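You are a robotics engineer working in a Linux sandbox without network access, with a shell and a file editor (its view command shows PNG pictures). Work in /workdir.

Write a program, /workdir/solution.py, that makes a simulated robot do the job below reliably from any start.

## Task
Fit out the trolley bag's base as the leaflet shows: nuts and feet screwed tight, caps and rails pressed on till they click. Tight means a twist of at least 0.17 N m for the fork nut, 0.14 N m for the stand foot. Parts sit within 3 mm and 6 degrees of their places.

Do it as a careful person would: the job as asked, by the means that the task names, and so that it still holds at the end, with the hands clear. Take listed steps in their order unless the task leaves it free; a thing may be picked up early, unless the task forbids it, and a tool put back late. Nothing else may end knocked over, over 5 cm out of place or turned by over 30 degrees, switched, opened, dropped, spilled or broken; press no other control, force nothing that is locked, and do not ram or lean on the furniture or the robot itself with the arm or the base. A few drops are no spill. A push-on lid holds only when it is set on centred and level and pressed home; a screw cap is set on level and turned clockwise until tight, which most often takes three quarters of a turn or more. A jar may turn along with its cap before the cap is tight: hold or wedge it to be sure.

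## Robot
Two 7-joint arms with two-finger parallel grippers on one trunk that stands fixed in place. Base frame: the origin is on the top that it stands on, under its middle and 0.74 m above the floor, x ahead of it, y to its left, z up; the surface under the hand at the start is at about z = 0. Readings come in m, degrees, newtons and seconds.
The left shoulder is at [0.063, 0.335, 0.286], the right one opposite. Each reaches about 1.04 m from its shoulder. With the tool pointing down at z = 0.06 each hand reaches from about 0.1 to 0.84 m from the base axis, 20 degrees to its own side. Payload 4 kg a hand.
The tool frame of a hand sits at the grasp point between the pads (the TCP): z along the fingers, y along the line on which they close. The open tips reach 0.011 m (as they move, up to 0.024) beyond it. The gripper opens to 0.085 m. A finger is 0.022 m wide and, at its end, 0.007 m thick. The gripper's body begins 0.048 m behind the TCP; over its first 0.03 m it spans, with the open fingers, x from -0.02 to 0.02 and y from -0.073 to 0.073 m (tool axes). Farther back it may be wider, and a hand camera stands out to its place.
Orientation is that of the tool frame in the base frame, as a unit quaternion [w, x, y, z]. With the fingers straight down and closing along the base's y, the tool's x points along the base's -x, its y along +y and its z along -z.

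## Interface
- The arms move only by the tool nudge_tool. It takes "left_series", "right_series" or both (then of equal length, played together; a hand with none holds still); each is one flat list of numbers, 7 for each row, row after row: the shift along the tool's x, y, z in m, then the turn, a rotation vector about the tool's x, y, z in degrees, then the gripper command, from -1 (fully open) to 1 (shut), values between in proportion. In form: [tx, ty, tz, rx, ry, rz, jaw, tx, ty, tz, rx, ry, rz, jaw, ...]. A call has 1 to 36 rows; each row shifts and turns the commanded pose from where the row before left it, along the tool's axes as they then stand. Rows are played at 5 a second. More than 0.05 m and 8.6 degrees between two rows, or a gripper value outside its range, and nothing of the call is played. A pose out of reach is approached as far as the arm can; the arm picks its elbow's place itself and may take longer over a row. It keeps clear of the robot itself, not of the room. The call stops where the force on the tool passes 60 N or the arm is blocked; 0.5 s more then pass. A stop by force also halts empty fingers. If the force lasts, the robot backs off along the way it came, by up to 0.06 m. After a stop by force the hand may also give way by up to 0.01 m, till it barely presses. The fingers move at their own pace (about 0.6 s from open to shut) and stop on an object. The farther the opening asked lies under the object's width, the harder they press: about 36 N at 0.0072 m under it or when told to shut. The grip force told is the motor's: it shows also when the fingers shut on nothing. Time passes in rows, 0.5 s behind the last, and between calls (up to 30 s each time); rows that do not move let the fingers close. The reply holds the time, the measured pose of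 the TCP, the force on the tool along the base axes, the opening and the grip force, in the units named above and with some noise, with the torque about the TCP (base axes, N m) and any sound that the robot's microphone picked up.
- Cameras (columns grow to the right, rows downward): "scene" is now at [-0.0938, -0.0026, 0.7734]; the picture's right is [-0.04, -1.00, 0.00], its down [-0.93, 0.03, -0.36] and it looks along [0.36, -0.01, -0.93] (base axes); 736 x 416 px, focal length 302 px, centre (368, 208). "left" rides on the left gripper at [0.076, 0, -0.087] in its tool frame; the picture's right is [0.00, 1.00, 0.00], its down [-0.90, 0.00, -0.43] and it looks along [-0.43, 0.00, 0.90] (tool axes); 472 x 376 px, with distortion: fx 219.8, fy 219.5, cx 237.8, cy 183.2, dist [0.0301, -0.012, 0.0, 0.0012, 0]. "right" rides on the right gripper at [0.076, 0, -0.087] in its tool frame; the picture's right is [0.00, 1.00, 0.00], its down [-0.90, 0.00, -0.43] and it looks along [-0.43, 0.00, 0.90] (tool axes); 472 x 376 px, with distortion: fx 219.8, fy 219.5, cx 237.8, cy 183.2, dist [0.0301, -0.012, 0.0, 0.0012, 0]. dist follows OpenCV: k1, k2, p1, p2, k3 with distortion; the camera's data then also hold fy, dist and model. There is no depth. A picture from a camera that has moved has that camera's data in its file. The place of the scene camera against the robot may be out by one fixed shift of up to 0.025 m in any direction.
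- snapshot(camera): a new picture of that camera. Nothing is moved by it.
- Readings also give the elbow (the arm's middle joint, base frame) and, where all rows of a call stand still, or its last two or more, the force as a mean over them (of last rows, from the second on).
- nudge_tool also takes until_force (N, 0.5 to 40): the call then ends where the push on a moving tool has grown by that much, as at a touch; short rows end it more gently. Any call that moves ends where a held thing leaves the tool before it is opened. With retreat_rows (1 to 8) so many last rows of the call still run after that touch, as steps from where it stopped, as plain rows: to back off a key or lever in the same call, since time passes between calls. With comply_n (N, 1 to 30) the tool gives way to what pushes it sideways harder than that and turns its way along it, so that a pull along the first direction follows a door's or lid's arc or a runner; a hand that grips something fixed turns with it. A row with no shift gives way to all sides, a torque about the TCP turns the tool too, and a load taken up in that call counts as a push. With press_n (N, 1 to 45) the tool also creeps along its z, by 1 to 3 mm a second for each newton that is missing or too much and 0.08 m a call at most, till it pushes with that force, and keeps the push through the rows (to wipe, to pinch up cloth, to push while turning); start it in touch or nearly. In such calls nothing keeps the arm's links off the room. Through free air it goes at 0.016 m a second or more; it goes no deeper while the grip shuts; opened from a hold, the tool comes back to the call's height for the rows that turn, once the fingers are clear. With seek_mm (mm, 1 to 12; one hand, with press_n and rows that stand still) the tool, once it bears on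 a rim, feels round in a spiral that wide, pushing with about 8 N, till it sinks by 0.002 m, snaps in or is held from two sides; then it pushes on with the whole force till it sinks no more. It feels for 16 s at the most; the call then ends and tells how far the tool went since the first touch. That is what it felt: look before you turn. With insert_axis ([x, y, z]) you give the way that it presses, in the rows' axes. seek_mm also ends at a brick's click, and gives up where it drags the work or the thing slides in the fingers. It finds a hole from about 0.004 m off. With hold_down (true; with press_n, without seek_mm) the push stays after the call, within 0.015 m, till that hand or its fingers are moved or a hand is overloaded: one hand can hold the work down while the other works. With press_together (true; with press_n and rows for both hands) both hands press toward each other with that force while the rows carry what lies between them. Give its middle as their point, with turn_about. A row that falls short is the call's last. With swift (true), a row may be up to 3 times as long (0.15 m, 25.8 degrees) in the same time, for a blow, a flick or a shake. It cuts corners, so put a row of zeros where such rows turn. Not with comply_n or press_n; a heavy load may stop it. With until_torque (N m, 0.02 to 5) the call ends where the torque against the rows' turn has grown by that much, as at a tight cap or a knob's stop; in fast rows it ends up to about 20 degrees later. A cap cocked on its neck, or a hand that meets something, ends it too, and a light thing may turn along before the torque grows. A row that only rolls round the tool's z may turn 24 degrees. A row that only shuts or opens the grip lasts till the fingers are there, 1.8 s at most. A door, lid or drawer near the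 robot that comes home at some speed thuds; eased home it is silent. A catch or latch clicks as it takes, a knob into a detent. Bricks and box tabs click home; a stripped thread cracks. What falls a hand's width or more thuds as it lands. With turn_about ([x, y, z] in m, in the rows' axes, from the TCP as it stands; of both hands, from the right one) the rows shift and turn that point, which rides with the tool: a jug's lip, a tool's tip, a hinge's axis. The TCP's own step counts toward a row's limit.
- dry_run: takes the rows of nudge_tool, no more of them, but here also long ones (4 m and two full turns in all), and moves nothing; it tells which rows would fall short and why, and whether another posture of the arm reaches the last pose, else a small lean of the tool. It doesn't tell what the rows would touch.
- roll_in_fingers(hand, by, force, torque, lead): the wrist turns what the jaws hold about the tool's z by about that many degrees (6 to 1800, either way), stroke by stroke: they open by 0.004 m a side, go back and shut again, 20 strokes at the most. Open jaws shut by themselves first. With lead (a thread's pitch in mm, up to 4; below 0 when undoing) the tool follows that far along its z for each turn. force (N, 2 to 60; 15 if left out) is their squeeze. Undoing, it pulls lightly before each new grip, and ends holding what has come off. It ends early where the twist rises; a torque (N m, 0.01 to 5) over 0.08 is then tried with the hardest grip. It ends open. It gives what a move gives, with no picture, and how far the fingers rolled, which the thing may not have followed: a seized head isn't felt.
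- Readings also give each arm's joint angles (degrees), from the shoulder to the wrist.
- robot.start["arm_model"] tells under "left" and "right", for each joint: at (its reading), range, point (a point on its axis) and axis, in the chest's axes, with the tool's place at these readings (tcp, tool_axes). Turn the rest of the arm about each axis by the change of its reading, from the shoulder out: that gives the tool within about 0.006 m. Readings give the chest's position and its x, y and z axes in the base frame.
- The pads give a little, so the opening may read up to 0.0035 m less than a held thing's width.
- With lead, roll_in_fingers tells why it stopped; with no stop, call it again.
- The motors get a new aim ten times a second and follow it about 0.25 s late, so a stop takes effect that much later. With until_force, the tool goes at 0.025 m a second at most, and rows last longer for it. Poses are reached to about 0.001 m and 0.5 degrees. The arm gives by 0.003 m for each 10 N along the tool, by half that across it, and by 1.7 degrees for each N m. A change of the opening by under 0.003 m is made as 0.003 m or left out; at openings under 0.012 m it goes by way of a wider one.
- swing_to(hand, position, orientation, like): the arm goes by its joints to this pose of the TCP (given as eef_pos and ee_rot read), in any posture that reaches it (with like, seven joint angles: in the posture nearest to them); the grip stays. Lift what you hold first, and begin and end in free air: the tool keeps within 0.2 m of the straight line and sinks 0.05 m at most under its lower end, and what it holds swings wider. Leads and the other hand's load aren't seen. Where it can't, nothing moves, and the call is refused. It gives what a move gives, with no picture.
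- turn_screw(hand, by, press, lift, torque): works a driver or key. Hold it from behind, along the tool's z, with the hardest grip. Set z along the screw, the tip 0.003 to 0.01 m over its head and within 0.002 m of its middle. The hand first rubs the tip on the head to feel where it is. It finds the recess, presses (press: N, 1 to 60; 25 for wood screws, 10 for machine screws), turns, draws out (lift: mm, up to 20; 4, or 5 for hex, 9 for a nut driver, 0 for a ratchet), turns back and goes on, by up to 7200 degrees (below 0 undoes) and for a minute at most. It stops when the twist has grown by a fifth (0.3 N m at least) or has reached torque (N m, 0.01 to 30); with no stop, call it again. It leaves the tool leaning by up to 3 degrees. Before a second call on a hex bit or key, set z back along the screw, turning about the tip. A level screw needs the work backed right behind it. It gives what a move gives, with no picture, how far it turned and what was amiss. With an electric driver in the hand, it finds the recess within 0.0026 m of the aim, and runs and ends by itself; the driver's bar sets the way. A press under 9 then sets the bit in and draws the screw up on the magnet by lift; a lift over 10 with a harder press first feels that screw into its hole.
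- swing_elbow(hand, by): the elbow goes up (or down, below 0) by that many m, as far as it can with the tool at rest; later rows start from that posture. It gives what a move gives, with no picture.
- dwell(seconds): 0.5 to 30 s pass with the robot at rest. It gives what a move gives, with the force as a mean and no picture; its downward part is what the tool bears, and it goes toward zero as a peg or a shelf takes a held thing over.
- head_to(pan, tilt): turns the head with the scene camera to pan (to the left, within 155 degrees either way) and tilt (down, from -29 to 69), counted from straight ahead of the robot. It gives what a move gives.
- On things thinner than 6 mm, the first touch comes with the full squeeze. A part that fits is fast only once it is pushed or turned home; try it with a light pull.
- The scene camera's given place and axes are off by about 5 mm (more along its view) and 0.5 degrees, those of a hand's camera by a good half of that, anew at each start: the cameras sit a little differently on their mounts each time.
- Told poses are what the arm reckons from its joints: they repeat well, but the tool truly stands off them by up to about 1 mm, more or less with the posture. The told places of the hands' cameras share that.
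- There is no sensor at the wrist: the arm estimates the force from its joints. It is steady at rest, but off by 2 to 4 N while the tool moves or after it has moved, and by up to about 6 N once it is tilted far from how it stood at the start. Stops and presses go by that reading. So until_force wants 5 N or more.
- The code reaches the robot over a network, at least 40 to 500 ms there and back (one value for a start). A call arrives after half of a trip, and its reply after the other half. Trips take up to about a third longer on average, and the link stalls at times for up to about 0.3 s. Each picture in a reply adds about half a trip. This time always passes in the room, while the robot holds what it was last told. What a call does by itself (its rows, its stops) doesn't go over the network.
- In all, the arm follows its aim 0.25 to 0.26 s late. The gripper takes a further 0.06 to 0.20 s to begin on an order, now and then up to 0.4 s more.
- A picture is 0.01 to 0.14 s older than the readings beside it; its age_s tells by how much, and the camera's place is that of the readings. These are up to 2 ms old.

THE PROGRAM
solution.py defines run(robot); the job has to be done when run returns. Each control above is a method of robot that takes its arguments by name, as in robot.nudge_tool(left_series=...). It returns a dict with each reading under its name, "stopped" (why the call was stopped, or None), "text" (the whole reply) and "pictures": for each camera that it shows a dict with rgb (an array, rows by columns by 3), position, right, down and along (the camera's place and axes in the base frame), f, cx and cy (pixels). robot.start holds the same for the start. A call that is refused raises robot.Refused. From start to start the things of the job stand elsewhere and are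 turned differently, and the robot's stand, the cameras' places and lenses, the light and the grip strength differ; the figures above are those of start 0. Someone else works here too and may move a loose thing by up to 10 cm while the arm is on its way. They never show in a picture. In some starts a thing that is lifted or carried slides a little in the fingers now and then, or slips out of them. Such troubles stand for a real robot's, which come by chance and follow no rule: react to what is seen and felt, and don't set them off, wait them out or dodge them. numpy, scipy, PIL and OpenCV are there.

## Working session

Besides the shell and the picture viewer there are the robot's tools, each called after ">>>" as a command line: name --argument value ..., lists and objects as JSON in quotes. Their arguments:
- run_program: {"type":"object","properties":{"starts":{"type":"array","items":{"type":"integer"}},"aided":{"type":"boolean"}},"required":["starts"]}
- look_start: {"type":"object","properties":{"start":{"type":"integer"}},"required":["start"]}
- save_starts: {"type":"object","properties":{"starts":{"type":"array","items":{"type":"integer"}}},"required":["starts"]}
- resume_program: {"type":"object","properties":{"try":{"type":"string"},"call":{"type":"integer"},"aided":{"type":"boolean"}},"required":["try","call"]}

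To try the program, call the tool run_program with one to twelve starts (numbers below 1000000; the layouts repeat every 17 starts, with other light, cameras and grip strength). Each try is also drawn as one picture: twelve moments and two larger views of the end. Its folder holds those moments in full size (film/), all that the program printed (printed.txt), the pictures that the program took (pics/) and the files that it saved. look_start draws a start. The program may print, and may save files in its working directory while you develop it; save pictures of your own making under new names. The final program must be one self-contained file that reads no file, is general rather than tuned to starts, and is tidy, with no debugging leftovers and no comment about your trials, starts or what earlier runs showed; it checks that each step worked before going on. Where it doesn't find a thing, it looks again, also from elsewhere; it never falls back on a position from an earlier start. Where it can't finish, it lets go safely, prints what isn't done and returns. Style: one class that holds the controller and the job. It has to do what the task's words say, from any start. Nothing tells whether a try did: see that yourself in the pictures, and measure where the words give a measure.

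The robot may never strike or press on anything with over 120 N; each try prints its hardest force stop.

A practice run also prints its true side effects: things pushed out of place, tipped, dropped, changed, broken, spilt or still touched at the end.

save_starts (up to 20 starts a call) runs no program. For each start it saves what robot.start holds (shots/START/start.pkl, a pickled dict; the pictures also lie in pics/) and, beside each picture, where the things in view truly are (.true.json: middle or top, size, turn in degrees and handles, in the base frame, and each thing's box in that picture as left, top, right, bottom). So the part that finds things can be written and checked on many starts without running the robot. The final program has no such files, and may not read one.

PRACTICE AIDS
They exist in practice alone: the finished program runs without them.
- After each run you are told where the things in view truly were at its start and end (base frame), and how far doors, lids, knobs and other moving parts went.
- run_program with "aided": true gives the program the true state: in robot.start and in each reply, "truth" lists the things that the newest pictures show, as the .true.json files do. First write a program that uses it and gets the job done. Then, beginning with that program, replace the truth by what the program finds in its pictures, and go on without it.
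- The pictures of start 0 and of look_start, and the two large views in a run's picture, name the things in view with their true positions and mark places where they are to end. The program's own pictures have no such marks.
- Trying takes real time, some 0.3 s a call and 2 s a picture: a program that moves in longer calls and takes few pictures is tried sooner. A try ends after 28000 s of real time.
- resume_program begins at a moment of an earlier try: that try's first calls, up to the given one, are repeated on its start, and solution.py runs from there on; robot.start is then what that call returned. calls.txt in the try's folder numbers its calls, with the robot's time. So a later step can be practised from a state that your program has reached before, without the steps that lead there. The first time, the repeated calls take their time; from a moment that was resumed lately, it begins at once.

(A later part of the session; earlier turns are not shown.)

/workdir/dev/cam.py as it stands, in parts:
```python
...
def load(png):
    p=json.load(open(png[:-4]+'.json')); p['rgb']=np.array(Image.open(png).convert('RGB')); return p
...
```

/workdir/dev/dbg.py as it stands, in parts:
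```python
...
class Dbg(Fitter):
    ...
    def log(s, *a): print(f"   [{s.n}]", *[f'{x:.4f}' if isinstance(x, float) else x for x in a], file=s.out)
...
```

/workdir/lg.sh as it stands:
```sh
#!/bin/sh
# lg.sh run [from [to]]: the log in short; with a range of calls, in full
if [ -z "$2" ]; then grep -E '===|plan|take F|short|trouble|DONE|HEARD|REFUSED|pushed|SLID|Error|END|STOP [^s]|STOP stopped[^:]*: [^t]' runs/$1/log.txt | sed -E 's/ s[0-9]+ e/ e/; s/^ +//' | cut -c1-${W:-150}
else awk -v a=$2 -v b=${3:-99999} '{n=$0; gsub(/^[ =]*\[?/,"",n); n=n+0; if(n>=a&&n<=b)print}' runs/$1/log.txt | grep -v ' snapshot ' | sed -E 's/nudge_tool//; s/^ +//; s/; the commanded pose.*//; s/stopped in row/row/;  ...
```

```bash
cd /workdir && for s in 20 33 3 8 10 12 13 5; do awk -v s=$s '/^===/{k=$5" "$6} /held share/{h=$0} /(held|SLID) \[/{if(k=="fork nut" && $0!~/tilt[0-3]$/){sub(/.*held share /,"",h); t=$NF; print s,$1,h,t}}' runs/021_start$s/log.txt; done; python3 - <<'EOF'
import glob,re,collections
C=collections.Counter(); ex=collections.defaultdict(list)
for d in glob.glob('/workdir/runs/021_*'):
    for blk in open(d+'/log.txt').read().split('=== ')[1:]:
        if 'take False' in blk:
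            k='replaced' if 'again' not in blk else 'again None' if 'again None' in blk else 'no reach' if blk.count('STOP')>=2 else 'grip'
            m=re.match(r'\[(\d+)\] t\d+ cpu\d+ (.*) . try',blk); C[k]+=1; ex[k].append(d.split('start')[1]+'/'+m[1]+' '+m[2].split()[-1])
print(C)
for k in ex:
    if k!='replaced': print(k,ex[k])
EOF
```

```text
20 [223] [0.88 0.87] 68.3562 tilt90
20 [246] [0.79 0.79] 87.0001 tilt172
20 [281] [0.71 0.7  0.76 0.74] 129.5571 tilt98
20 [283] [0.71 0.7  0.65 0.64] 83.2618 tilt98
20 [301] [0.63 0.63 0.41 0.41] 88.3534 tilt172
20 [339] [0.67 0.66 0.74 0.72] 131.2107 tilt97
20 [341] [0.73 0.73] 83.2301 tilt97
33 [107] [0.83 0.75] 83.1813 tilt179
33 [132] [0.73 0.73] 139.5824 tilt97
33 [158] [0.78 0.72] 99.9045 tilt8
33 [231] [0.87 0.86] 95.0038 tilt90
33 [254] [0.73 0.67] 96.9442 tilt171
33 [287] [0.82 0.82] 76.0245 tilt99
33 [309] [0.81 0.8 ] 95.7259 tilt7
3 [202] [0.74 0.73] 118.6854 tilt98
3 [271] [0.66 0.59 0.57 0.44] 117.5091 tilt98
3 [300] [0.74 0.68] 97.1445 tilt15
8 [128] [0.85 0.84] 113.7505 tilt97
8 [162] [0.87 0.87] 86.7448 tilt8
10 [171] [0.78 0.76] 120.9726 tilt91
10 [217] [0.72 0.7 ] 90.2872 tilt14
10 [250] [0.86 0.85] 90.1934 tilt8
12 [146] [0.83 0.82] 74.0508 tilt90
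12 [186] [0.88 0.87] 91.0896 tilt23
12 [223] [0.85 0.72] 97.4708 tilt23
13 [177] [0.66 0.63 0.72 0.68] 113.0280 tilt180
13 [206] [0.77 0.74] 114.1596 tilt98
13 [285] [0.75 0.74] 106.3841 tilt15
5 [129] [0.68 0.68 0.66 0.65] 68.3029 tilt108
5 [183] [0.83 0.78] 81.5308 tilt24
Counter({'replaced': 55, 'again None': 40, 'grip': 4})
again None ['16/41 rail', '16/158 nut', '16/582 handle', '16/591 handle', '16/615 handle', '5/57 rail', '5/445 handle', '10/176 nut', '10/506 wheel', '33/112 nut', '33/259 nut', '33/361 wheel', '33/420 wheel', '6/211 nut', '6/324 pin', '6/366 wheel', '6/394 wheel', '2/61 rail', '2/72 rail', '2/82 rail', '2/102 rail', '2/108 rail', '2/340 cap', '2/353 cap', '13/180 nut', '13/211 nut', '13/218 nut', '20/251 nut', '20/306 nut', '20/362 wheel', '20/395 wheel', '20/571 pin', '20/614 pin', '3/85 rail', '3/276 nut', '3/362 cap', '8/104 nut', '8/133 nut', '8/278 fork', '8/310 fork']
grip ['16/229 nut', '20/25 rail', '3/331 cap', '30/239 cap']
```

```bash
cd /workdir && cat dev/q2.py dev/q5.py bench.sh; f() { W=170 ./lg.sh $1 $2 $3 | grep -v 'pan \|standoff'; }; f 021_start20 228 240 | grep -v '^[0-9]';  f 021_start20 288 298 | grep -v '^[0-9]'; f 021_start33 94 104| grep -v '^[0-9]'; f 021_start33 236 250| grep -v '^[0-9]'
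```

```text
"""collect samples of loose parts in close views: q2.py out.pkl runs..."""
exec(open('/workdir/dev/replay.py').read())
import io,random,collections
random.seed(1); out=[]; count=collections.Counter()
for run in sys.argv[2:]:
    T=tape(run); S=states(run); snaps=[]; now={}
    for n,name,k,r in T:
        if isinstance(r,str): continue
        now={**now,**r}
        if name=='snapshot' and 'truth' in r: snaps.append((n,k['camera'],now))
    prev=None; f=None; fs=None
    for n,cam,r in snaps:
        if cam=='scene' or not S or n<=S[0]: prev=None; continue
        st=max(s for s in S if s<n); p=r['pictures'][cam]; eye=np.array(p['position'])
        holding=r[cam+'_gripper_force']>8
        for t in r['truth']:
            kind=NAME.get(t['name']); c=np.array(t['centre'])
            if not kind or holding or np.linalg.norm(c-eye)>.22: continue
            if fs!=st: f=replay(run,st); f.out=io.StringIO(); fs=st; f.held=None
            local=carry(inverse(f.pan),c)
            if any(s.kind is kind and np.linalg.norm(carry(s.pose,kind.shape.middle)-local)<.012 for s in f.slots): continue
            if any(k is kind and np.linalg.norm(carry(q,kind.shape.middle)-local)<.008 for k,q in CRADLES): continue
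            d=c-eye; x,y,z=d@np.array(p['right']),d@np.array(p['down']),d@np.array(p['along'])
            if abs(x/z)>.45 or not -.75<y/z<.15: continue
            key=(kind.name,'up' if t['tilt']<4 else 'lean' if t['tilt']<25 else 'tilt' if t['tilt']<70 else 'side' if t['tilt']<120 else 'flip')
            two=prev and n-prev[0]<=4 and prev[1]==cam and any(u['name']==t['name'] and np.linalg.norm(u['centre']-c)<.002 for u in prev[2]['truth'])
            if key[1]=='up' and random.random()>(.5 if kind in (NUT,HANDLE_CAP,RAIL) else .15)*(1 if two else .4): continue
            if kind in (WHEEL,PIN,AXLE_CAP) and random.random()>.5: continue
            V=[]
            for m in ([prev[0]] if two else [])+[n]:
                v=view_at(f,run,m,look=False,T=T); v.image=cv2.imencode('.png',v.image.astype(np.uint8))[1]; del v.rgb; v.hands=[(round(f.width(h)/MM),f.tool(h)) for h in HANDS]; V.append(vars(v))
            things=[(q.kind.name,q.pose) for q in f.parts if np.linalg.norm((mid(q)-c)[:2])>.02]+[(s.kind.name,f.pan@s.pose) for s in f.slots if s.filled]
            out.append(dict(run=run,n=n,key=key,truth=t,views=V,pan=f.pan,things=things)); count[key+(len(V),)]+=1
        prev=(n,cam,r)
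pickle.dump(out,open(sys.argv[1],'wb')); print(len(out),sorted(count.items()))
import sys; ids=[int(a) for a in sys.argv[2:]]; D=sys.argv[1]; __name__='x'
exec(open('/workdir/dev/q3.py').read()); exec(open('/workdir/dev/q4.py').read())
S=[s for d in D.split(',') for s in pickle.load(open(d,'rb'))]; ims=[]
for j in ids:
    s=S[j]; r=next(r for r in R if r['j']==j); f,V=unpack(s); b=max(r['fits'],key=lambda t:t['score']); k=NAME[s['truth']['name']]
    fr=[(k.shape,pose_of(s['truth']['centre'])@pose_of(-k.shape.middle)),(NAME[b['kind']].shape,b['pose'])]
    for v in (V[0],V[-1]):
        im=overlay(v,[(NAME[b['kind']].shape,b['pose'])],size=230,frame=fr); cv2.putText(im,str(j),(3,14),0,.5,(255,255,0),1); ims.append(im)
    ims.append(overlay(V[-1],[],size=230,frame=fr))
tile(ims,6)
#!/bin/sh
export OMP_NUM_THREADS=1 OPENBLAS_NUM_THREADS=1
D=${D:-data/a.pkl,data/b.pkl}
python3 dev/q3.py $D data/f0.pkl 0/2 $1 & python3 dev/q3.py $D data/f1.pkl 1/2 $1; wait; python3 dev/q4.py $2 | tr -d "'"
=== [228] t514 cpu141 fork nut L try 2
[228] plan left fork nut[309   5  21]z-0.00 s0 e1.00 ginf cost10.9 lean38 w25 open41 rest [-0. -0. -1.]
[232]   - axle pin[324 -68  15]z-0.00 s1128 e0.56 g0.9
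[232]   - fork nut[309   5  21]z-0.00 s0 e1.00 ginf
[232]   + fork nut[309   5  21]z-0.00 s413 e0.73 g1.0 true-est [1.2 1.9 0. ] yaw-60.0 tilt90
[232] take False
=== [232] t523 cpu146 fork nut L try 3
[232] plan left fork nut[309   5  21]z-0.00 s413 e0.73 g1.0 cost11.9 lean30 w25 open41 rest [-0. -0. -1.]
[238] again left fork nut[308   5  20]z-0.00 s1020 e0.78 g1.0 cost12.6 lean30 w25 open41 rest [-0. -0. -1.]
=== [288] t616 cpu162 fork nut L try 6
[288] plan left fork nut[270 220  50]z-0.00 s0 e1.00 ginf cost11.5 lean45 w25 open41 rest [-0. -0. -1.]
[295]   - skid rail[353 220  44]z1.00 s8353 e0.85 g1.5
[295]   - fork nut[271 221  49]z-0.00 s561 e0.77 ginf
[295]   + skid rail[353 219  45]z1.00 s16715 e0.78 g0.6 true-est [-2.5  1.7  1. ] yaw120.0 tilt0
[295]   + fork nut[271 221  49]z-0.00 s539 e0.78 g1.0 true-est [-0.2  0.4 -0.1] yaw-120.0 tilt90
[295] again left fork nut[271 221  49]z-0.00 s539 e0.78 g1.0 cost13.3 lean45 w25 open41 rest [-0. -0. -1.]
=== [94] t264 cpu73 fork nut L try 1
[94] plan right fork nut[ 107 -264   14]z0.00 s695 e0.67 g1.6 cost17.6 lean45 w25 open37 rest [-0. -0. -1.]
[101]   - axle cap[ 217 -240   26]z0.00 s929 e0.71 g1.5
[101]   - stand foot[ 140 -122   40]z1.00 s3499 e0.91 g1.4
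[101]   - fork nut[ 105 -263   12]z-0.00 s722 e0.65 g1.6
[101]   + axle cap[ 217 -240   26]z-0.00 s3689 e0.76 g0.4 true-est [-0.4 -0.1  0. ] yaw0.0 tilt90
[101]   + stand foot[ 140 -122   40]z1.00 s3496 e0.91 g0.9 true-est [-0.5 -0.6  0.3] yaw-169.0 tilt0
[101]   + fork nut[ 104 -263   11]z-0.01 s1296 e0.66 g0.8 true-est [ 4.1 -0.8  0.7] yaw89.0 tilt90
[101] again right fork nut[ 104 -263   11]z-0.01 s1296 e0.66 g0.8 cost19.8 lean45 w25 open33 rest [-0. -0. -1.]
=== [236] t586 cpu167 fork nut L try 2
[236] plan left fork nut[426   0  21]z0.00 s0 e1.00 ginf cost12.2 lean37 w25 open41 rest [-0. -0. -1.]
[240]   - fork nut[426   0  21]z0.00 s0 e1.00 ginf
[240]   + fork nut[427  -2  21]z0.00 s518 e0.61 g1.0 true-est [-2.3  1.8 -0.2] yaw60.0 tilt90
[240] take False
=== [240] t598 cpu173 fork nut L try 3
[240] plan left fork nut[427  -2  21]z0.00 s518 e0.61 g1.0 cost13.9 lean33 w25 open41 rest [-0. -0. -1.]
[246]   - skid rail[351  28  18]z1.00 s3751 e0.95 g1.5
[246]   + skid rail[351  28  18]z1.00 s6587 e0.88 g0.6 true-est [ 0.1  0.3 -0.2] yaw0.0 tilt0
[246] again left fork nut[428  -2  21]z-0.00 s840 e0.77 g1.0 cost15.2 lean33 w25 open41 rest [-0. -0. -1.]
[250] take True
```

```bash
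cd /workdir && cat dev/q3.py dev/q4.py; export OMP_NUM_THREADS=1 OPENBLAS_NUM_THREADS=1; (python3 dev/q2.py data/c.pkl 021_start{2,3,5,6,8,10} & python3 dev/q2.py data/d.pkl 021_start{12,13,16,20,30,33}; wait) | tr -d "'"
```

```text
"""q3.py data out part/parts: all final fits of each sample"""
exec(open('/workdir/dev/replay.py').read())
def unpack(s):
    V=[]
    for d in s['views']:
        v=Bag(**d); v.image=cv2.imdecode(v.image,-1).astype(np.float32); v.hands=[(hand_model(w).shape,t) for w,t in v.hands]; read_colours(v,s['pan']); V.append(v)
    f=Fitter.__new__(Fitter); f.pan=s['pan']; f.parts=[Bag(kind=NAME[k],pose=p) for k,p in s['things']]; f.slots=[]
    return f,V
def wide(views,place,pan,others,kinds,reach):
    place=np.r_[place[:2],ground_under(pan,[place])]
    ranked=sorted(screen(views,place,kinds,reach),key=lambda e:-e[0])
    rough=[examine(kind,pose,views,pan,others,rest,slack=kind.shape.radius/6+.002,rounds=1) for score,kind,rest,pose in ranked[:30] if score>.55*ranked[0][0]>0]
    for r,e in zip(rough,ranked): r.screen=e[0]/ranked[0][0]
    rough.sort(key=lambda f:-f.score); out=[]
    for k,r in enumerate(rough):
        if any(o.kind is r.kind and min(apart(o.start,r.pose@t)[1] for t in r.kind.twins)<15 and apart(o.start,r.pose)[0]<.003 for o in out): continue
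        fit=examine(r.kind,r.pose,views,pan,others,r.rest,slack=.003); fit.start=r.pose; fit.rank=k; fit.rough=r.score/rough[0].score; fit.screen=r.screen; out.append(fit)
        if len(out)>=14: break
    return out
if __name__=='__main__':
    exec(os.environ.get('X',''))
    i,k=map(int,sys.argv[3].split('/')); out=[]
    S=[s for d in sys.argv[1].split(',') for s in pickle.load(open(d,'rb'))]
    for j,s in list(enumerate(S))[i::k]:
        f,V=unpack(s); c=np.array(s['truth']['centre']); rng=np.random.default_rng(j); place=c+np.r_[rng.normal(0,.003,2),0]
        shown,others=f.showing(V,place+0.01*np.array([0*X,X,-X,Y,-Y]))
        if not shown or (len(sys.argv)>4 and not any(a in s['key'][0] for a in sys.argv[4].split(','))): continue
        fits=identify(shown,place,f.pan,others,KINDS,.016)
        out.append(dict(j=j,run=s['run'],n=s['n'],key=s['key'],truth=s['truth'],nv=len(shown),grain=[pixel_size(v,c) for v in shown],
            fits=[dict(kind=t.kind.name,pose=t.pose,mid=mid(t),rest=t.rest,default=t.rest is None or t.rest@t.kind.rests[0]>.99,**{a:getattr(t,a,0) for a in('cover','area','agreed','length','share','score','rank','cradle')}) for t in fits]))
    pickle.dump(out,open(sys.argv[2],'wb'))
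import pickle,numpy as np,collections,sys,glob
R=[r for f in sorted(glob.glob('/workdir/data/f[0-9]*.pkl')) for r in pickle.load(open(f,'rb'))]
def tilt(t): return np.degrees(np.arccos(np.clip(t['pose'][2,2],-1,1)))
def good(r,t):
    T=r['truth']; return t['kind'] in T['name'] and abs(tilt(t)-T['tilt'])<14 and np.linalg.norm(t['mid']-T['centre'])<.0045
def d(t): return f"{t['kind'][-6:]} t{tilt(t):.0f} c{t['cover']:.0f}/{t['area']:.0f} e{t['share']:.2f} L{t['length']:.0f} r{t['rank']}"
def ev(score,show=False):
    bad=collections.Counter(); none=0
    for r in R:
        if not r['fits']: continue
        b=max(r['fits'],key=lambda t:score(t,r)); G=[t for t in r['fits'] if good(r,t)]
        if not good(r,b):
            if G: bad[r['key']]+=1
            else: none+=1
            if show: print(r['j'],r['run'],r['n'],r['key'],r['truth']['tilt'],r['nv'],np.round(np.array(r['grain'])*1000,1),'GOT',d(b),f"{np.linalg.norm(b['mid']-r['truth']['centre'])*1000:.0f}mm",'TRUE',G and d(max(G,key=lambda t:score(t,r))))
    return sum(bad.values()),none,dict(bad)
if __name__=='__main__':
    print(len(R),ev(lambda t,r:t['score'],len(sys.argv)>1))
    M=[]
    for r in R:
        G=[t['score'] for t in r['fits'] if good(r,t)]; B=[t['score'] for t in r['fits'] if not(t['kind'] in r['truth']['name'] and abs(tilt(t)-r['truth']['tilt'])<25)]
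        if G and B: M.append((max(G)-max(B))/max(G))
    print('margins',np.percentile(M,[2,5,10,25,50]).round(2))
176 [((axle cap, side, 1), 1), ((axle cap, side, 2), 5), ((axle pin, side, 1), 1), ((axle pin, side, 2), 8), ((fork nut, flip, 2), 12), ((fork nut, side, 1), 4), ((fork nut, side, 2), 19), ((fork nut, tilt, 1), 1), ((fork nut, tilt, 2), 1), ((fork nut, up, 1), 3), ((fork nut, up, 2), 9), ((grab handle, lean, 2), 5), ((grab handle, side, 1), 2), ((grab handle, side, 2), 5), ((grab handle, tilt, 1), 1), ((grab handle, tilt, 2), 1), ((grab handle, up, 1), 1), ((grab handle, up, 2), 2), ((handle cap, flip, 2), 1), ((handle cap, side, 1), 2), ((handle cap, side, 2), 5), ((handle cap, up, 1), 3), ((handle cap, up, 2), 8), ((skid rail, lean, 1), 1), ((skid rail, lean, 2), 1), ((skid rail, side, 1), 5), ((skid rail, side, 2), 17), ((skid rail, up, 1), 4), ((skid rail, up, 2), 23), ((stand foot, side, 1), 1), ((stand foot, up, 1), 1), ((stand foot, up, 2), 2), ((wheel, flip, 2), 1), ((wheel, side, 1), 3), ((wheel, side, 2), 3), ((wheel, up, 2), 2), ((wheel fork, lean, 1), 2), ((wheel fork, lean, 2), 6), ((wheel fork, side, 2), 1), ((wheel fork, up, 2), 3)]
183 [((axle cap, side, 1), 1), ((axle cap, side, 2), 5), ((axle pin, side, 2), 3), ((fork nut, flip, 1), 1), ((fork nut, flip, 2), 8), ((fork nut, side, 1), 6), ((fork nut, side, 2), 13), ((fork nut, tilt, 2), 2), ((fork nut, up, 1), 1), ((fork nut, up, 2), 21), ((grab handle, flip, 2), 1), ((grab handle, lean, 1), 1), ((grab handle, lean, 2), 5), ((grab handle, side, 1), 1), ((grab handle, side, 2), 3), ((handle cap, flip, 2), 1), ((handle cap, side, 1), 1), ((handle cap, side, 2), 5), ((handle cap, up, 1), 2), ((handle cap, up, 2), 8), ((skid rail, flip, 1), 9), ((skid rail, flip, 2), 22), ((skid rail, lean, 2),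 1), ((skid rail, side, 1), 1), ((skid rail, side, 2), 18), ((skid rail, up, 1), 1), ((skid rail, up, 2), 8), ((stand foot, side, 1), 1), ((stand foot, side, 2), 7), ((stand foot, up, 1), 2), ((stand foot, up, 2), 1), ((wheel, flip, 2), 6), ((wheel, side, 1), 3), ((wheel, side, 2), 6), ((wheel fork, side, 1), 1), ((wheel fork, side, 2), 5), ((wheel fork, up, 2), 2)]
```

```bash
cd /workdir && time D=data/c.pkl,data/d.pkl ./bench.sh a,e,o s | cut -c1-170; python3 - <<'EOF'
import pickle,numpy as np,glob
R=[r for f in sorted(glob.glob('/workdir/data/f[0-9]*.pkl')) for r in pickle.load(open(f,'rb'))]
for r in R:
    if r['key'] in(('fork nut','side'),('handle cap','side'),('axle cap','side')) and r['key'][0]=='fork nut':
        F=[t for t in r['fits'] if t['kind']==r['key'][0] and abs(t['pose'][2,2])<.3]
        if not F: continue
        F.sort(key=lambda t:-t['score']); b=F[0]; o=[t for t in F if t['pose'][:3,2]@b['pose'][:3,2]<0]
        h=np.degrees(np.arctan2(b['pose'][1,2],b['pose'][0,2]))
        print(r['j'],r['run'][9:],r['n'],r['nv'],'yaw',r['truth']['yaw'],'axis-yaw %.0f'%((h-r['truth']['yaw']+180)%360-180),'s%.0f e%.2f'%(b['score'],b['share']),o and 's%.0f e%.2f'%(o[0]['score'],o[0]['share']), ((b['mid']-r['truth']['centre'])*1000).round(1))
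EOF
```

```text
16 021_start2 212 (fork nut, up) 0 1 [1.] GOT rk nut t48 c622/521 e0.69 L76 r0 6mm TRUE rk nut t0 c599/672 e0.65 L77 r0
30 021_start2 481 (axle pin, side) 95 1 [0.9] GOT rk nut t0 c741/843 e0.83 L84 r0 17mm TRUE le pin t90 c723/1033 e0.61 L110 r0
32 021_start2 484 (axle pin, side) 95 2 [0.8 0.9] GOT rk nut t0 c1620/1810 e0.81 L177 r0 17mm TRUE le pin t90 c1500/2034 e0.64 L227 r0
54 021_start3 196 (fork nut, flip) 180 2 [0.8 1.1] GOT rk nut t0 c1212/1230 e0.82 L132 r0 1mm TRUE rk nut t180 c1183/1192 e0.60 L203 r0
70 021_start3 513 (wheel, side) 90 1 [1.] GOT d foot t0 c865/1196 e0.50 L57 r0 3mm TRUE []
76 021_start3 562 (wheel, side) 90 2 [0.9 1. ] GOT d foot t93 c1721/4725 e0.38 L261 r0 13mm TRUE []
80 021_start5 121 (fork nut, flip) 170 2 [0.8 1.1] GOT rk nut t0 c1203/1252 e0.83 L133 r0 4mm TRUE rk nut t180 c1176/1224 e0.68 L205 r0
116 021_start6 373 (wheel, flip) 180 2 [0.9 1.2] GOT wheel t0 c1632/3919 e0.97 L304 r0 1mm TRUE []
118 021_start6 380 (wheel, flip) 180 2 [0.8 0.9] GOT wheel t0 c2715/4759 e0.95 L361 r0 1mm TRUE []
134 021_start8 112 (fork nut, flip) 180 2 [0.8 0.9] GOT rk nut t90 c894/1126 e0.36 L225 r0 11mm TRUE []
180 021_start10 520 (wheel, flip) 152 2 [0.8 0.9] GOT d foot t92 c2120/3360 e0.28 L222 r0 11mm TRUE []
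250 021_start16 91 (fork nut, side) 90 1 [0.9] GOT rk nut t100 c475/442 e0.80 L76 r0 15mm TRUE rk nut t90 c460/498 e0.47 L80 r0
296 021_start20 331 (fork nut, flip) 180 2 [0.8 1.2] GOT rk nut t0 c1189/1181 e0.71 L125 r0 2mm TRUE rk nut t180 c1160/1145 e0.64 L196 r0
302 021_start20 523 (handle cap, up) 0 2 [1.  1.2] GOT l fork t90 c2503/6892 e0.19 L662 r0 28mm TRUE []
304 021_start20 526 (handle cap, up) 0 2 [0.9 1. ] GOT l fork t90 c3747/9677 e0.12 L738 r0 31mm TRUE []
322 021_start30 478 (wheel, flip) 180 2 [0.8 1. ] GOT wheel t0 c2847/5064 e0.89 L328 r0 0mm TRUE []
356 021_start33 502 (wheel, side) 90 1 [1.] GOT d foot t93 c676/1933 e0.35 L104 r0 13mm TRUE []
358 021_start33 572 (wheel, side) 90 1 [0.9] GOT d foot t85 c1289/2503 e0.47 L147 r0 11mm TRUE []
105 021_start6 167 (skid rail, flip) 180 2 [0.8 0.9] GOT d rail t2 c3351/4644 e0.70 L371 r0 4mm TRUE []
117 021_start6 376 (wheel, flip) 180 2 [0.8 0.9] GOT wheel t0 c2602/4696 e0.92 L343 r0 1mm TRUE []
119 021_start6 401 (wheel, flip) 180 2 [0.8 1. ] GOT wheel t0 c2809/4966 e0.97 L220 r0 1mm TRUE []
127 021_start6 585 (handle cap, up) 0 2 [0.8 1.1] GOT le pin t95 c1177/1180 e0.20 L213 r0 11mm TRUE []
133 021_start8 109 (fork nut, flip) 180 1 [0.9] GOT rk nut t49 c462/463 e0.32 L78 r0 18mm TRUE []
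179 021_start10 516 (wheel, flip) 152 2 [0.8 1. ] GOT d foot t93 c4288/5176 e0.26 L269 r0 9mm TRUE []
199 021_start12 215 (fork nut, side) 90 2 [0.8 1. ] GOT rk nut t48 c68/270 e0.48 L151 r0 2mm TRUE []
217 021_start12 572 (axle cap, side) 79 1 [0.9] GOT le cap t73 c355/391 e0.87 L55 r0 7mm TRUE []
241 021_start13 440 (grab handle, tilt) 65 2 [0.8 0.9] GOT d rail t177 c4701/5115 e0.50 L415 r0 18mm TRUE []
287 021_start20 217 (handle cap, up) 0 2 [0.8 1.1] GOT le pin t90 c1324/1653 e0.40 L183 r0 22mm TRUE []
291 021_start20 273 (fork nut, flip) 180 2 [0.8 1.2] GOT rk nut t0 c1265/1258 e0.87 L131 r0 1mm TRUE rk nut t180 c1224/1222 e0.71 L203 r0
333 021_start33 126 (fork nut, flip) 180 2 [0.8 1.1] GOT rk nut t0 c1242/1266 e0.68 L128 r0 2mm TRUE rk nut t180 c1230/1230 e0.57 L204 r0
345 021_start33 281 (fork nut, flip) 180 2 [0.8 1. ] GOT rk nut t0 c889/873 e0.79 L140 r0 0mm TRUE rk nut t180 c866/853 e0.54 L217 r0
349 021_start33 426 (wheel, up) 0 2 [0.9 1.5] GOT l fork t139 c3304/7015 e0.19 L579 r0 21mm TRUE []
351 021_start33 464 (skid rail, up) 0 2 [0.8 1.5] GOT d rail t91 c5537/5678 e0.73 L339 r0 5mm TRUE []
358 (10, 23, {(fork nut, up): 1, (axle pin, side): 2, (fork nut, flip): 6, (fork nut, side): 1})
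margins [-0.1   0.05  0.1   0.16  0.27]
14 2 192 1 yaw -171.0 axis-yaw -89 s596 e0.78 s452 e0.57 [0.9 2.8 0.5]
56 3 211 1 yaw 29.0 axis-yaw 89 s535 e0.79 s345 e0.54 [-0.6  0.8  0.5]
60 3 283 2 yaw -59.0 axis-yaw -90 s1120 e0.68 s963 e0.59 [0.8 0.9 0.5]
82 5 141 2 yaw -1.0 axis-yaw 89 s944 e0.84 [] [ 1.7  0.5 -0.9]
84 5 175 2 yaw 12.0 axis-yaw 90 s1206 e0.82 s851 e0.58 [ 2.  -1.   0.6]
138 8 146 2 yaw 0.0 axis-yaw 90 s826 e0.83 [] [ 0.2  1.2 -0.3]
168 10 183 2 yaw 120.0 axis-yaw 90 s835 e0.83 [] [ 0.2 -1.1 -0.1]
170 10 199 1 yaw 120.0 axis-yaw 90 s1011 e0.85 [] [0.1 0.5 0.5]
172 10 206 1 yaw 120.0 axis-yaw 89 s793 e0.76 s536 e0.55 [0.8 1.1 0.6]
174 10 241 2 yaw 133.0 axis-yaw -89 s987 e0.82 s634 e0.57 [ 0.5  1.1 -0.2]
190 12 122 1 yaw -174.0 axis-yaw 90 s768 e0.77 s616 e0.60 [-1.9  0.3  0.5]
194 12 140 2 yaw -174.0 axis-yaw 89 s1019 e0.64 s571 e0.40 [0.8 0.6 0.2]
234 13 218 1 yaw 150.0 axis-yaw -91 s869 e0.80 s705 e0.73 [ 0.7 -0.4  0.1]
236 13 279 2 yaw 150.0 axis-yaw -90 s1613 e0.86 s1098 e0.64 [0.4 0.3 0.5]
250 16 91 1 yaw 89.0 axis-yaw 97 s713 e0.80 s473 e0.47 [  6.5 -10.1  -9.1]
256 16 193 2 yaw 89.0 axis-yaw 90 s836 e0.61 [] [-0.9  0.7  0.2]
286 20 217 2 yaw -90.0 axis-yaw -89 s1372 e0.66 [] [ 0.9 -1.4  0.3]
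292 20 292 1 yaw -120.0 axis-yaw -90 s811 e0.85 s531 e0.76 [ 3.2 -1.9 -0.2]
294 20 295 1 yaw -120.0 axis-yaw 91 s536 e0.77 s301 e0.50 [ 0.2 -0.4  0.1]
306 20 596 1 yaw -61.0 axis-yaw 90 s620 e0.77 [] [-0.6 -0.9  0.6]
314 30 142 2 yaw 127.0 axis-yaw 89 s1290 e0.76 s792 e0.48 [0.1 1.1 0.1]
334 33 147 1 yaw 91.0 axis-yaw 90 s610 e0.85 s543 e0.67 [-1.9  0.4  0.5]
338 33 225 2 yaw 88.0 axis-yaw -90 s1047 e0.88 s673 e0.59 [ 0.  -0.3  0.9]
346 33 297 1 yaw 179.0 axis-yaw -91 s622 e0.85 s402 e0.56 [-0.3  1.7  0.4]
15 2 195 2 yaw -171.0 axis-yaw -90 s1144 e0.72 s821 e0.52 [ 1.   1.9 -0.1]
57 3 214 2 yaw 29.0 axis-yaw 91 s1089 e0.83 s617 e0.54 [0.  0.6 0.2]
61 3 292 2 yaw -59.0 axis-yaw -90 s1055 e0.82 s762 e0.59 [0.2 0.4 0.3]
81 5 138 1 yaw -1.0 axis-yaw 89 s565 e0.89 s325 e0.56 [2.5 2.3 0.3]
139 8 154 2 yaw 0.0 axis-yaw 90 s1245 e0.73 s982 e0.62 [-0.2  0.6 -0.1]
167 10 180 1 yaw 120.0 axis-yaw 90 s546 e0.86 [] [-0.3 -1.8  0.3]
171 10 201 2 yaw 120.0 axis-yaw 90 s1959 e0.85 s958 e0.46 [-0.1  0.5  0.9]
173 10 209 2 yaw 120.0 axis-yaw 91 s1706 e0.77 s1068 e0.51 [0.8 1.  0.7]
175 10 244 2 yaw 133.0 axis-yaw -90 s1112 e0.85 s616 e0.54 [-0.1  1.1 -0.4]
197 12 180 2 yaw -150.0 axis-yaw 93 s1278 e0.75 s781 e0.49 [ 0.2 -1.5  0.2]
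235 13 234 2 yaw 150.0 axis-yaw -90 s928 e0.84 [] [ 0.4 -0.1 -0.6]
261 16 379 2 yaw 89.0 axis-yaw 91 s1329 e0.70 s607 e0.37 [0.5 0.6 0.6]
289 20 238 2 yaw -60.0 axis-yaw -90 s1456 e0.84 s499 e0.53 [ 1.2  0.5 -0.8]
331 33 101 2 yaw 89.0 axis-yaw 89 s1712 e0.71 s1302 e0.66 [ 0.1  0.5 -0.6]
335 33 150 2 yaw 91.0 axis-yaw 90 s1208 e0.82 s329 e0.40 [-1.8  0.3  0.3]
341 33 246 2 yaw 60.0 axis-yaw 90 s807 e0.77 s511 e0.51 [ 2.9 -1.7  0. ]
347 33 300 2 yaw 179.0 axis-yaw -91 s1196 e0.84 s754 e0.55 [-0.7  1.1 -0. ]
real	2m40.905s
user	5m9.965s
sys	0m0.976s
```

```bash
cd /workdir && python3 dev/q5.py data/c.pkl,data/d.pkl 54 80 296 291 333 345 70 356 358 76 134 16
```

```text
(no output)
```

View /workdir/v/a.png

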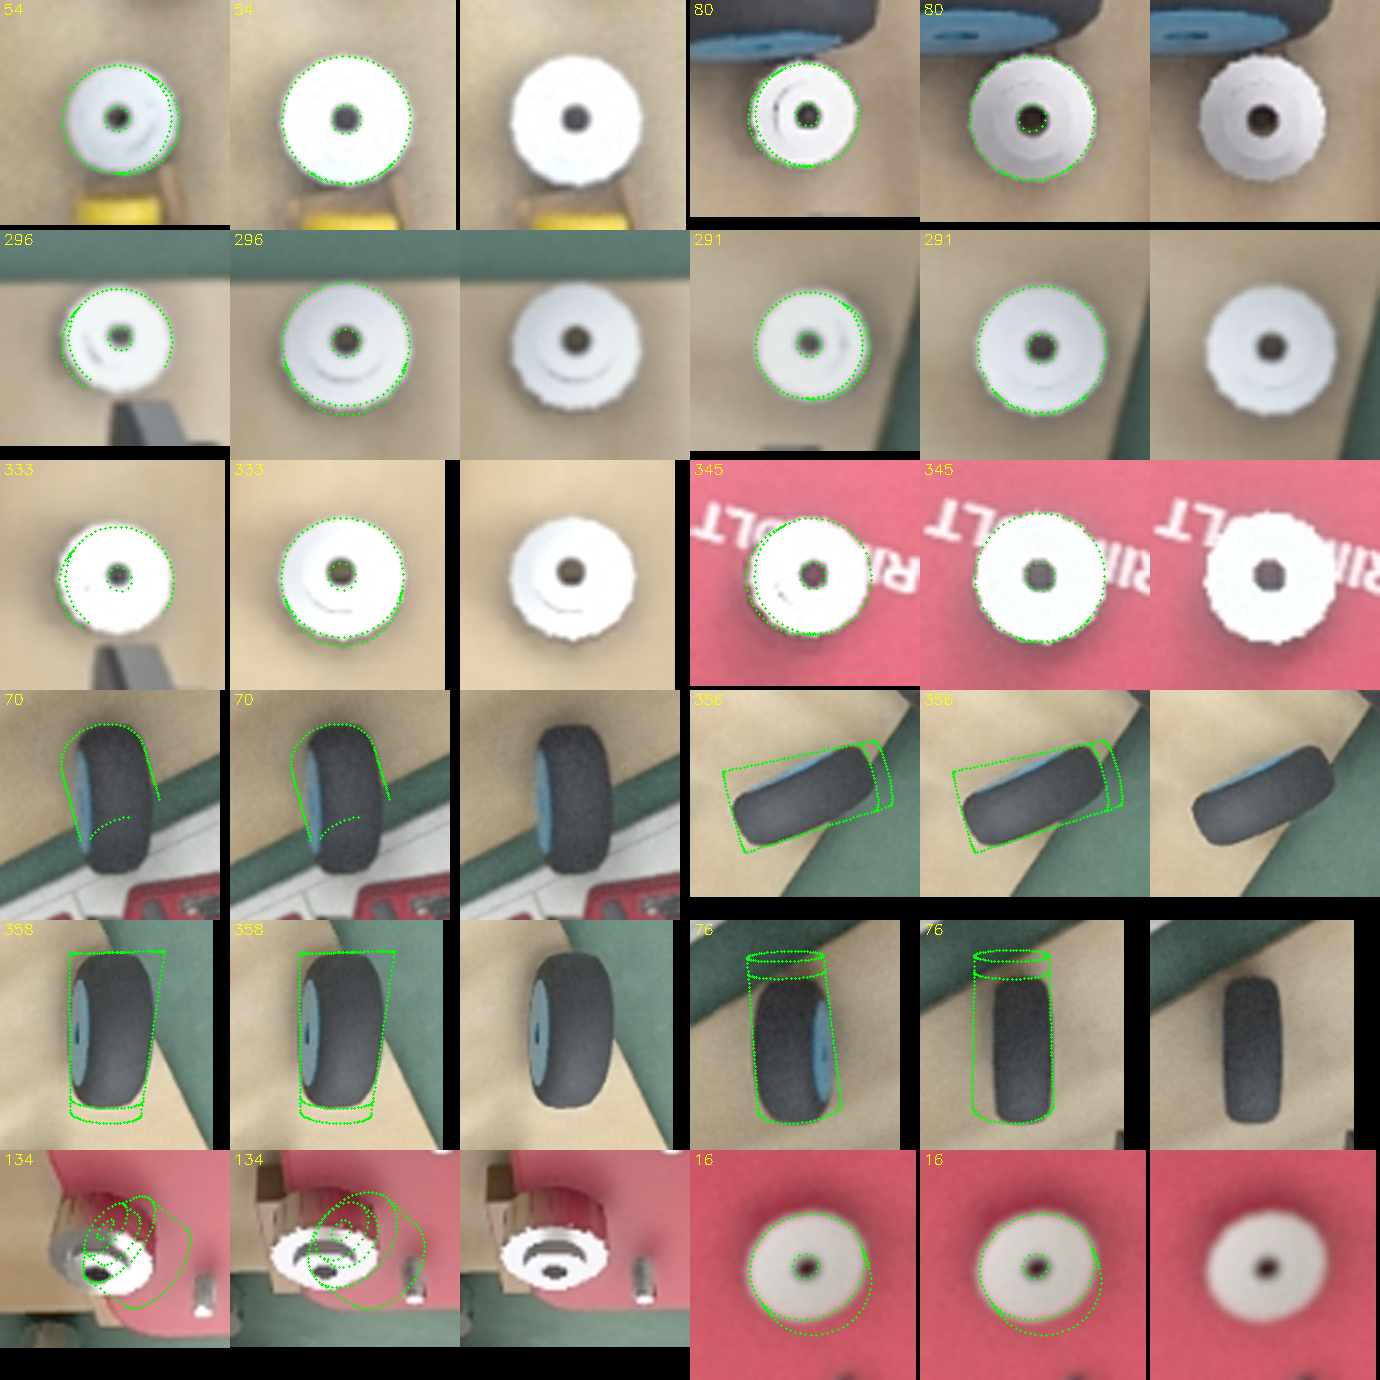

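```bash
cd /workdir; wc -l src/*.py; cat src/a_head.py src/b_shape.py
```

```text
   113 src/a_head.py
   108 src/b_shape.py
   146 src/c_vision.py
    79 src/d_arm.py
   118 src/e_kit.py
   327 src/f_find.py
   285 src/g_job.py
   308 src/h_see.py
   137 src/i_plan.py
   336 src/j_fit.py
     3 src/z_run.py
  1960 total
"""Fits out the trolley bag's base as its leaflet shows.

Lengths are in metres. A pose is a 4x4 matrix; a part's own z is its upright or its axis.
"""
import contextlib
import functools
import itertools
import math
import re

import cv2
import numpy as np
from scipy.linalg import block_diag
from scipy.spatial import ConvexHull
from scipy.spatial.transform import Rotation

MM = 0.001
X, Y, Z = np.eye(3)
HANDS = ("left", "right")
SIDES = {"left": 1, "right": -1}


class Bag:
    """A bundle of named values, equal only to itself."""

    def __init__(self, **values):
        self.__dict__.update(values)


# ---------------------------------------------------------------- poses

def unit(v):
    v = np.asarray(v, float)
    return v / (np.linalg.norm(v, axis=-1, keepdims=True) + 1e-15)


def rotation(vector):
    return cv2.Rodrigues(np.asarray(vector, float))[0]


def rotation_vector(matrix):
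    return Rotation.from_matrix(matrix[:3, :3]).as_rotvec()


def pose_of(position=(0, 0, 0), axes=None):
    pose = np.eye(4)
    pose[:3, 3] = position
    if axes is not None:
        pose[:3, :3] = axes
    return pose


def shift(x=0.0, y=0.0, z=0.0):
    return pose_of((x, y, z))


def turn(axis, degrees):
    return pose_of(axes=rotation(unit(axis) * math.radians(degrees)))


def inverse(pose):
    return pose_of(-pose[:3, :3].T @ pose[:3, 3], pose[:3, :3].T)


def carry(pose, points):
    return np.asarray(points, float) @ pose[:3, :3].T + pose[:3, 3]


def moved(pose, vector):
    return pose_of(pose[:3, 3] + vector, pose[:3, :3])


def twisted(pose, twist):
    """The pose shifted by twist[:3] and turned about its origin by twist[3:], in outer axes."""
    return pose_of(pose[:3, 3] + twist[:3], rotation(twist[3:]) @ pose[:3, :3])


def angle_between(a, b):
    return math.degrees(math.acos(np.clip(unit(a) @ unit(b), -1, 1)))


def apart(a, b):
    """Distance and angle in degrees between two poses."""
    cosine = (np.trace(a[:3, :3].T @ b[:3, :3]) - 1) / 2
    return np.linalg.norm(a[:3, 3] - b[:3, 3]), math.degrees(math.acos(np.clip(cosine, -1, 1)))


def alike(a, b):
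    distance, angle = apart(a, b)
    return distance < 0.025 and angle < 25


def heading(vector):
    return math.degrees(math.atan2(vector[1], vector[0]))


def aligning(a, b):
    """The least turn that takes direction a to direction b."""
    axis = np.cross(a, b)
    if np.linalg.norm(axis) < 1e-9:
        axis = np.cross(a, X if abs(unit(a)[0]) < 0.9 else Y)
    return turn(axis, angle_between(a, b))


def pointing_down(yaw=0.0, pitch=0.0):
    return turn(Z, yaw) @ turn(Y, 180 + pitch)


def lean_of(tools):
    """The angle in degrees between the fingers and straight down."""
    return np.degrees(np.arccos(np.clip(-tools[..., 2, 2], -1, 1)))


# ---------------------------------------------------------------- shapes, as unions of convex pieces

def box(x0, x1, y0, y1, z0, z1):
    return np.array(list(itertools.product((x0, x1), (y0, y1), (z0, z1))), float) * MM


def lathe(profile, x=0.0, y=0.0, sides=32):
    """A convex body of revolution from (radius, height) pairs in mm."""
    angles = np.arange(sides) * 2 * np.pi / sides
    return np.array([(x + r * math.cos(a), y + r * math.sin(a), z) for r, z in profile for a in angles]) * MM


def rounded_box(half_x, half_y, radius, levels):
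    """A slab with round upright corners; levels are (inset, height) pairs in mm."""
    points = []
    for (inset, z), quarter, step in itertools.product(levels, range(4), range(7)):
        a, middle = (quarter + step / 6) * np.pi / 2, (quarter + 0.5) * np.pi / 2
        points.append((math.copysign(half_x - radius, math.cos(middle)) + (radius - inset) * math.cos(a),
                       math.copysign(half_y - radius, math.sin(middle)) + (radius - inset) * math.sin(a), z))
    return np.array(points) * MM


def ring(centre, normal, radius):
    """The rim of a hole or of a coloured disc, in mm."""
    return np.array(centre, float) * MM, np.array(normal, float), radius * MM, False


def band(height, radius):
    """A groove or a change of colour round a body of revolution, in mm."""
    return Z * height * MM, Z, radius * MM, True


def make_shape(pieces, rings=(), spacing=1.5, crease=50):
    """Bounding planes of each piece, and points along all edges with the normals of their two faces."""
    planes, rows = [], []
    for points in pieces:
        hull = ConvexHull(points)
        planes.append(np.unique(hull.equations.round(6) + 0.0, axis=0))
        for face, neighbours in enumerate(hull.neighbors):
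            for corner, other in enumerate(neighbours):
                n1, n2 = hull.equations[face, :3], hull.equations[other, :3]
                if other > face and n1 @ n2 < 0.9999:
                    a, b = points[np.delete(hull.simplices[face], corner)]
                    length = np.linalg.norm(b - a)
                    count = max(1, round(length / (spacing * MM)))
                    rows += [np.r_[a + (b - a) * (k + 0.5) / count, (b - a) / length, n1, n2,
                                   angle_between(n1, n2) > crease, length / count] for k in range(count)]
    for centre, normal, radius, radial in rings:
        u = aligning(Z, normal)[:3, 0]
        v = np.cross(normal, u)
        count = max(12, round(2 * np.pi * radius / (spacing * MM)))
        for a in np.arange(count) * 2 * np.pi / count:
            spoke = u * math.cos(a) + v * math.sin(a)
            face = spoke if radial else normal
            rows.append(np.r_[centre + radius * spoke, np.cross(normal, spoke), face, face, 1, 2 * np.pi * radius / count])
    rows = np.array(rows)
    corners = np.vstack(pieces)
    middle = (corners.min(0) + corners.max(0)) / 2
    return Bag(pieces=pieces, planes=planes, low=corners.min(0), high=corners.max(0), points=rows[:, :3], tangents=rows[:, 3:6], face1=rows[:, 6:9],
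               face2=rows[:, 9:12], sharp=rows[:, 12] > 0, lengths=rows[:, 13], corners=corners, middle=middle,
               radius=np.linalg.norm(corners - middle, axis=1).max())


def skin(pieces, spacing):
    """Points all over the surface of convex pieces, about so many mm apart."""
    points = []
    for piece in pieces:
        for a, b, c in piece[ConvexHull(piece).simplices]:
            count = math.ceil(max(np.linalg.norm([b - a, c - a, c - b], axis=1)) / (0.6 * spacing * MM))
            shares = np.argwhere(np.tri(count + 1)[::-1]) / count
            points.append(a + shares @ [b - a, c - a])
    points = np.vstack(points)
    middle = points.mean(0)
    points = points[np.argsort(-np.linalg.norm(points - middle, axis=1))]
    return points[np.unique((points / (spacing * MM)).round(), axis=0, return_index=True)[1]]


def first_hit(shape, eye, rays):
    """Where eye + t * ray first enters the shape (t; infinite for a miss), in the shape's frame."""
    best, towards = np.full(len(rays), np.inf), shape.middle - eye
    near = np.flatnonzero(towards @ towards - (unit(rays) @ towards) ** 2 < shape.radius ** 2)
    for planes in shape.planes:
        slope = rays[near] @ planes[:, :3].T
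        slope[np.abs(slope) < 1e-12] = 1e-12
        t = -(planes[:, :3] @ eye + planes[:, 3]) / slope
        enter, leave = np.where(slope < 0, t, -np.inf).max(1), np.where(slope > 0, t, np.inf).min(1)
        best[near] = np.where((enter < leave) & (leave > 0), np.minimum(best[near], enter), best[near])
    return best


def clearance(shape, points):
    """A lower bound of each point's distance from the shape; below zero inside it."""
    return np.min([(points @ planes[:, :3].T + planes[:, 3]).max(1) for planes in shape.planes], axis=0)


def gap_to(shape, pose, points, within):
    """The least clearance of the points from a placed shape, if under `within`."""
    local = (points - pose[:3, 3]) @ pose[:3, :3]
    near = local[((local > shape.low - within) & (local < shape.high + within)).all(1)]
    return min(within, clearance(shape, near).min()) if len(near) else within


def along_segment(a, b, points):
    """Each point's distance from the segment between a and b."""
    share = np.clip((points - a) @ (b - a) / ((b - a) @ (b - a)), 0, 1)
    return np.linalg.norm(points - a - share[:, None] * (b - a), axis=1)
```

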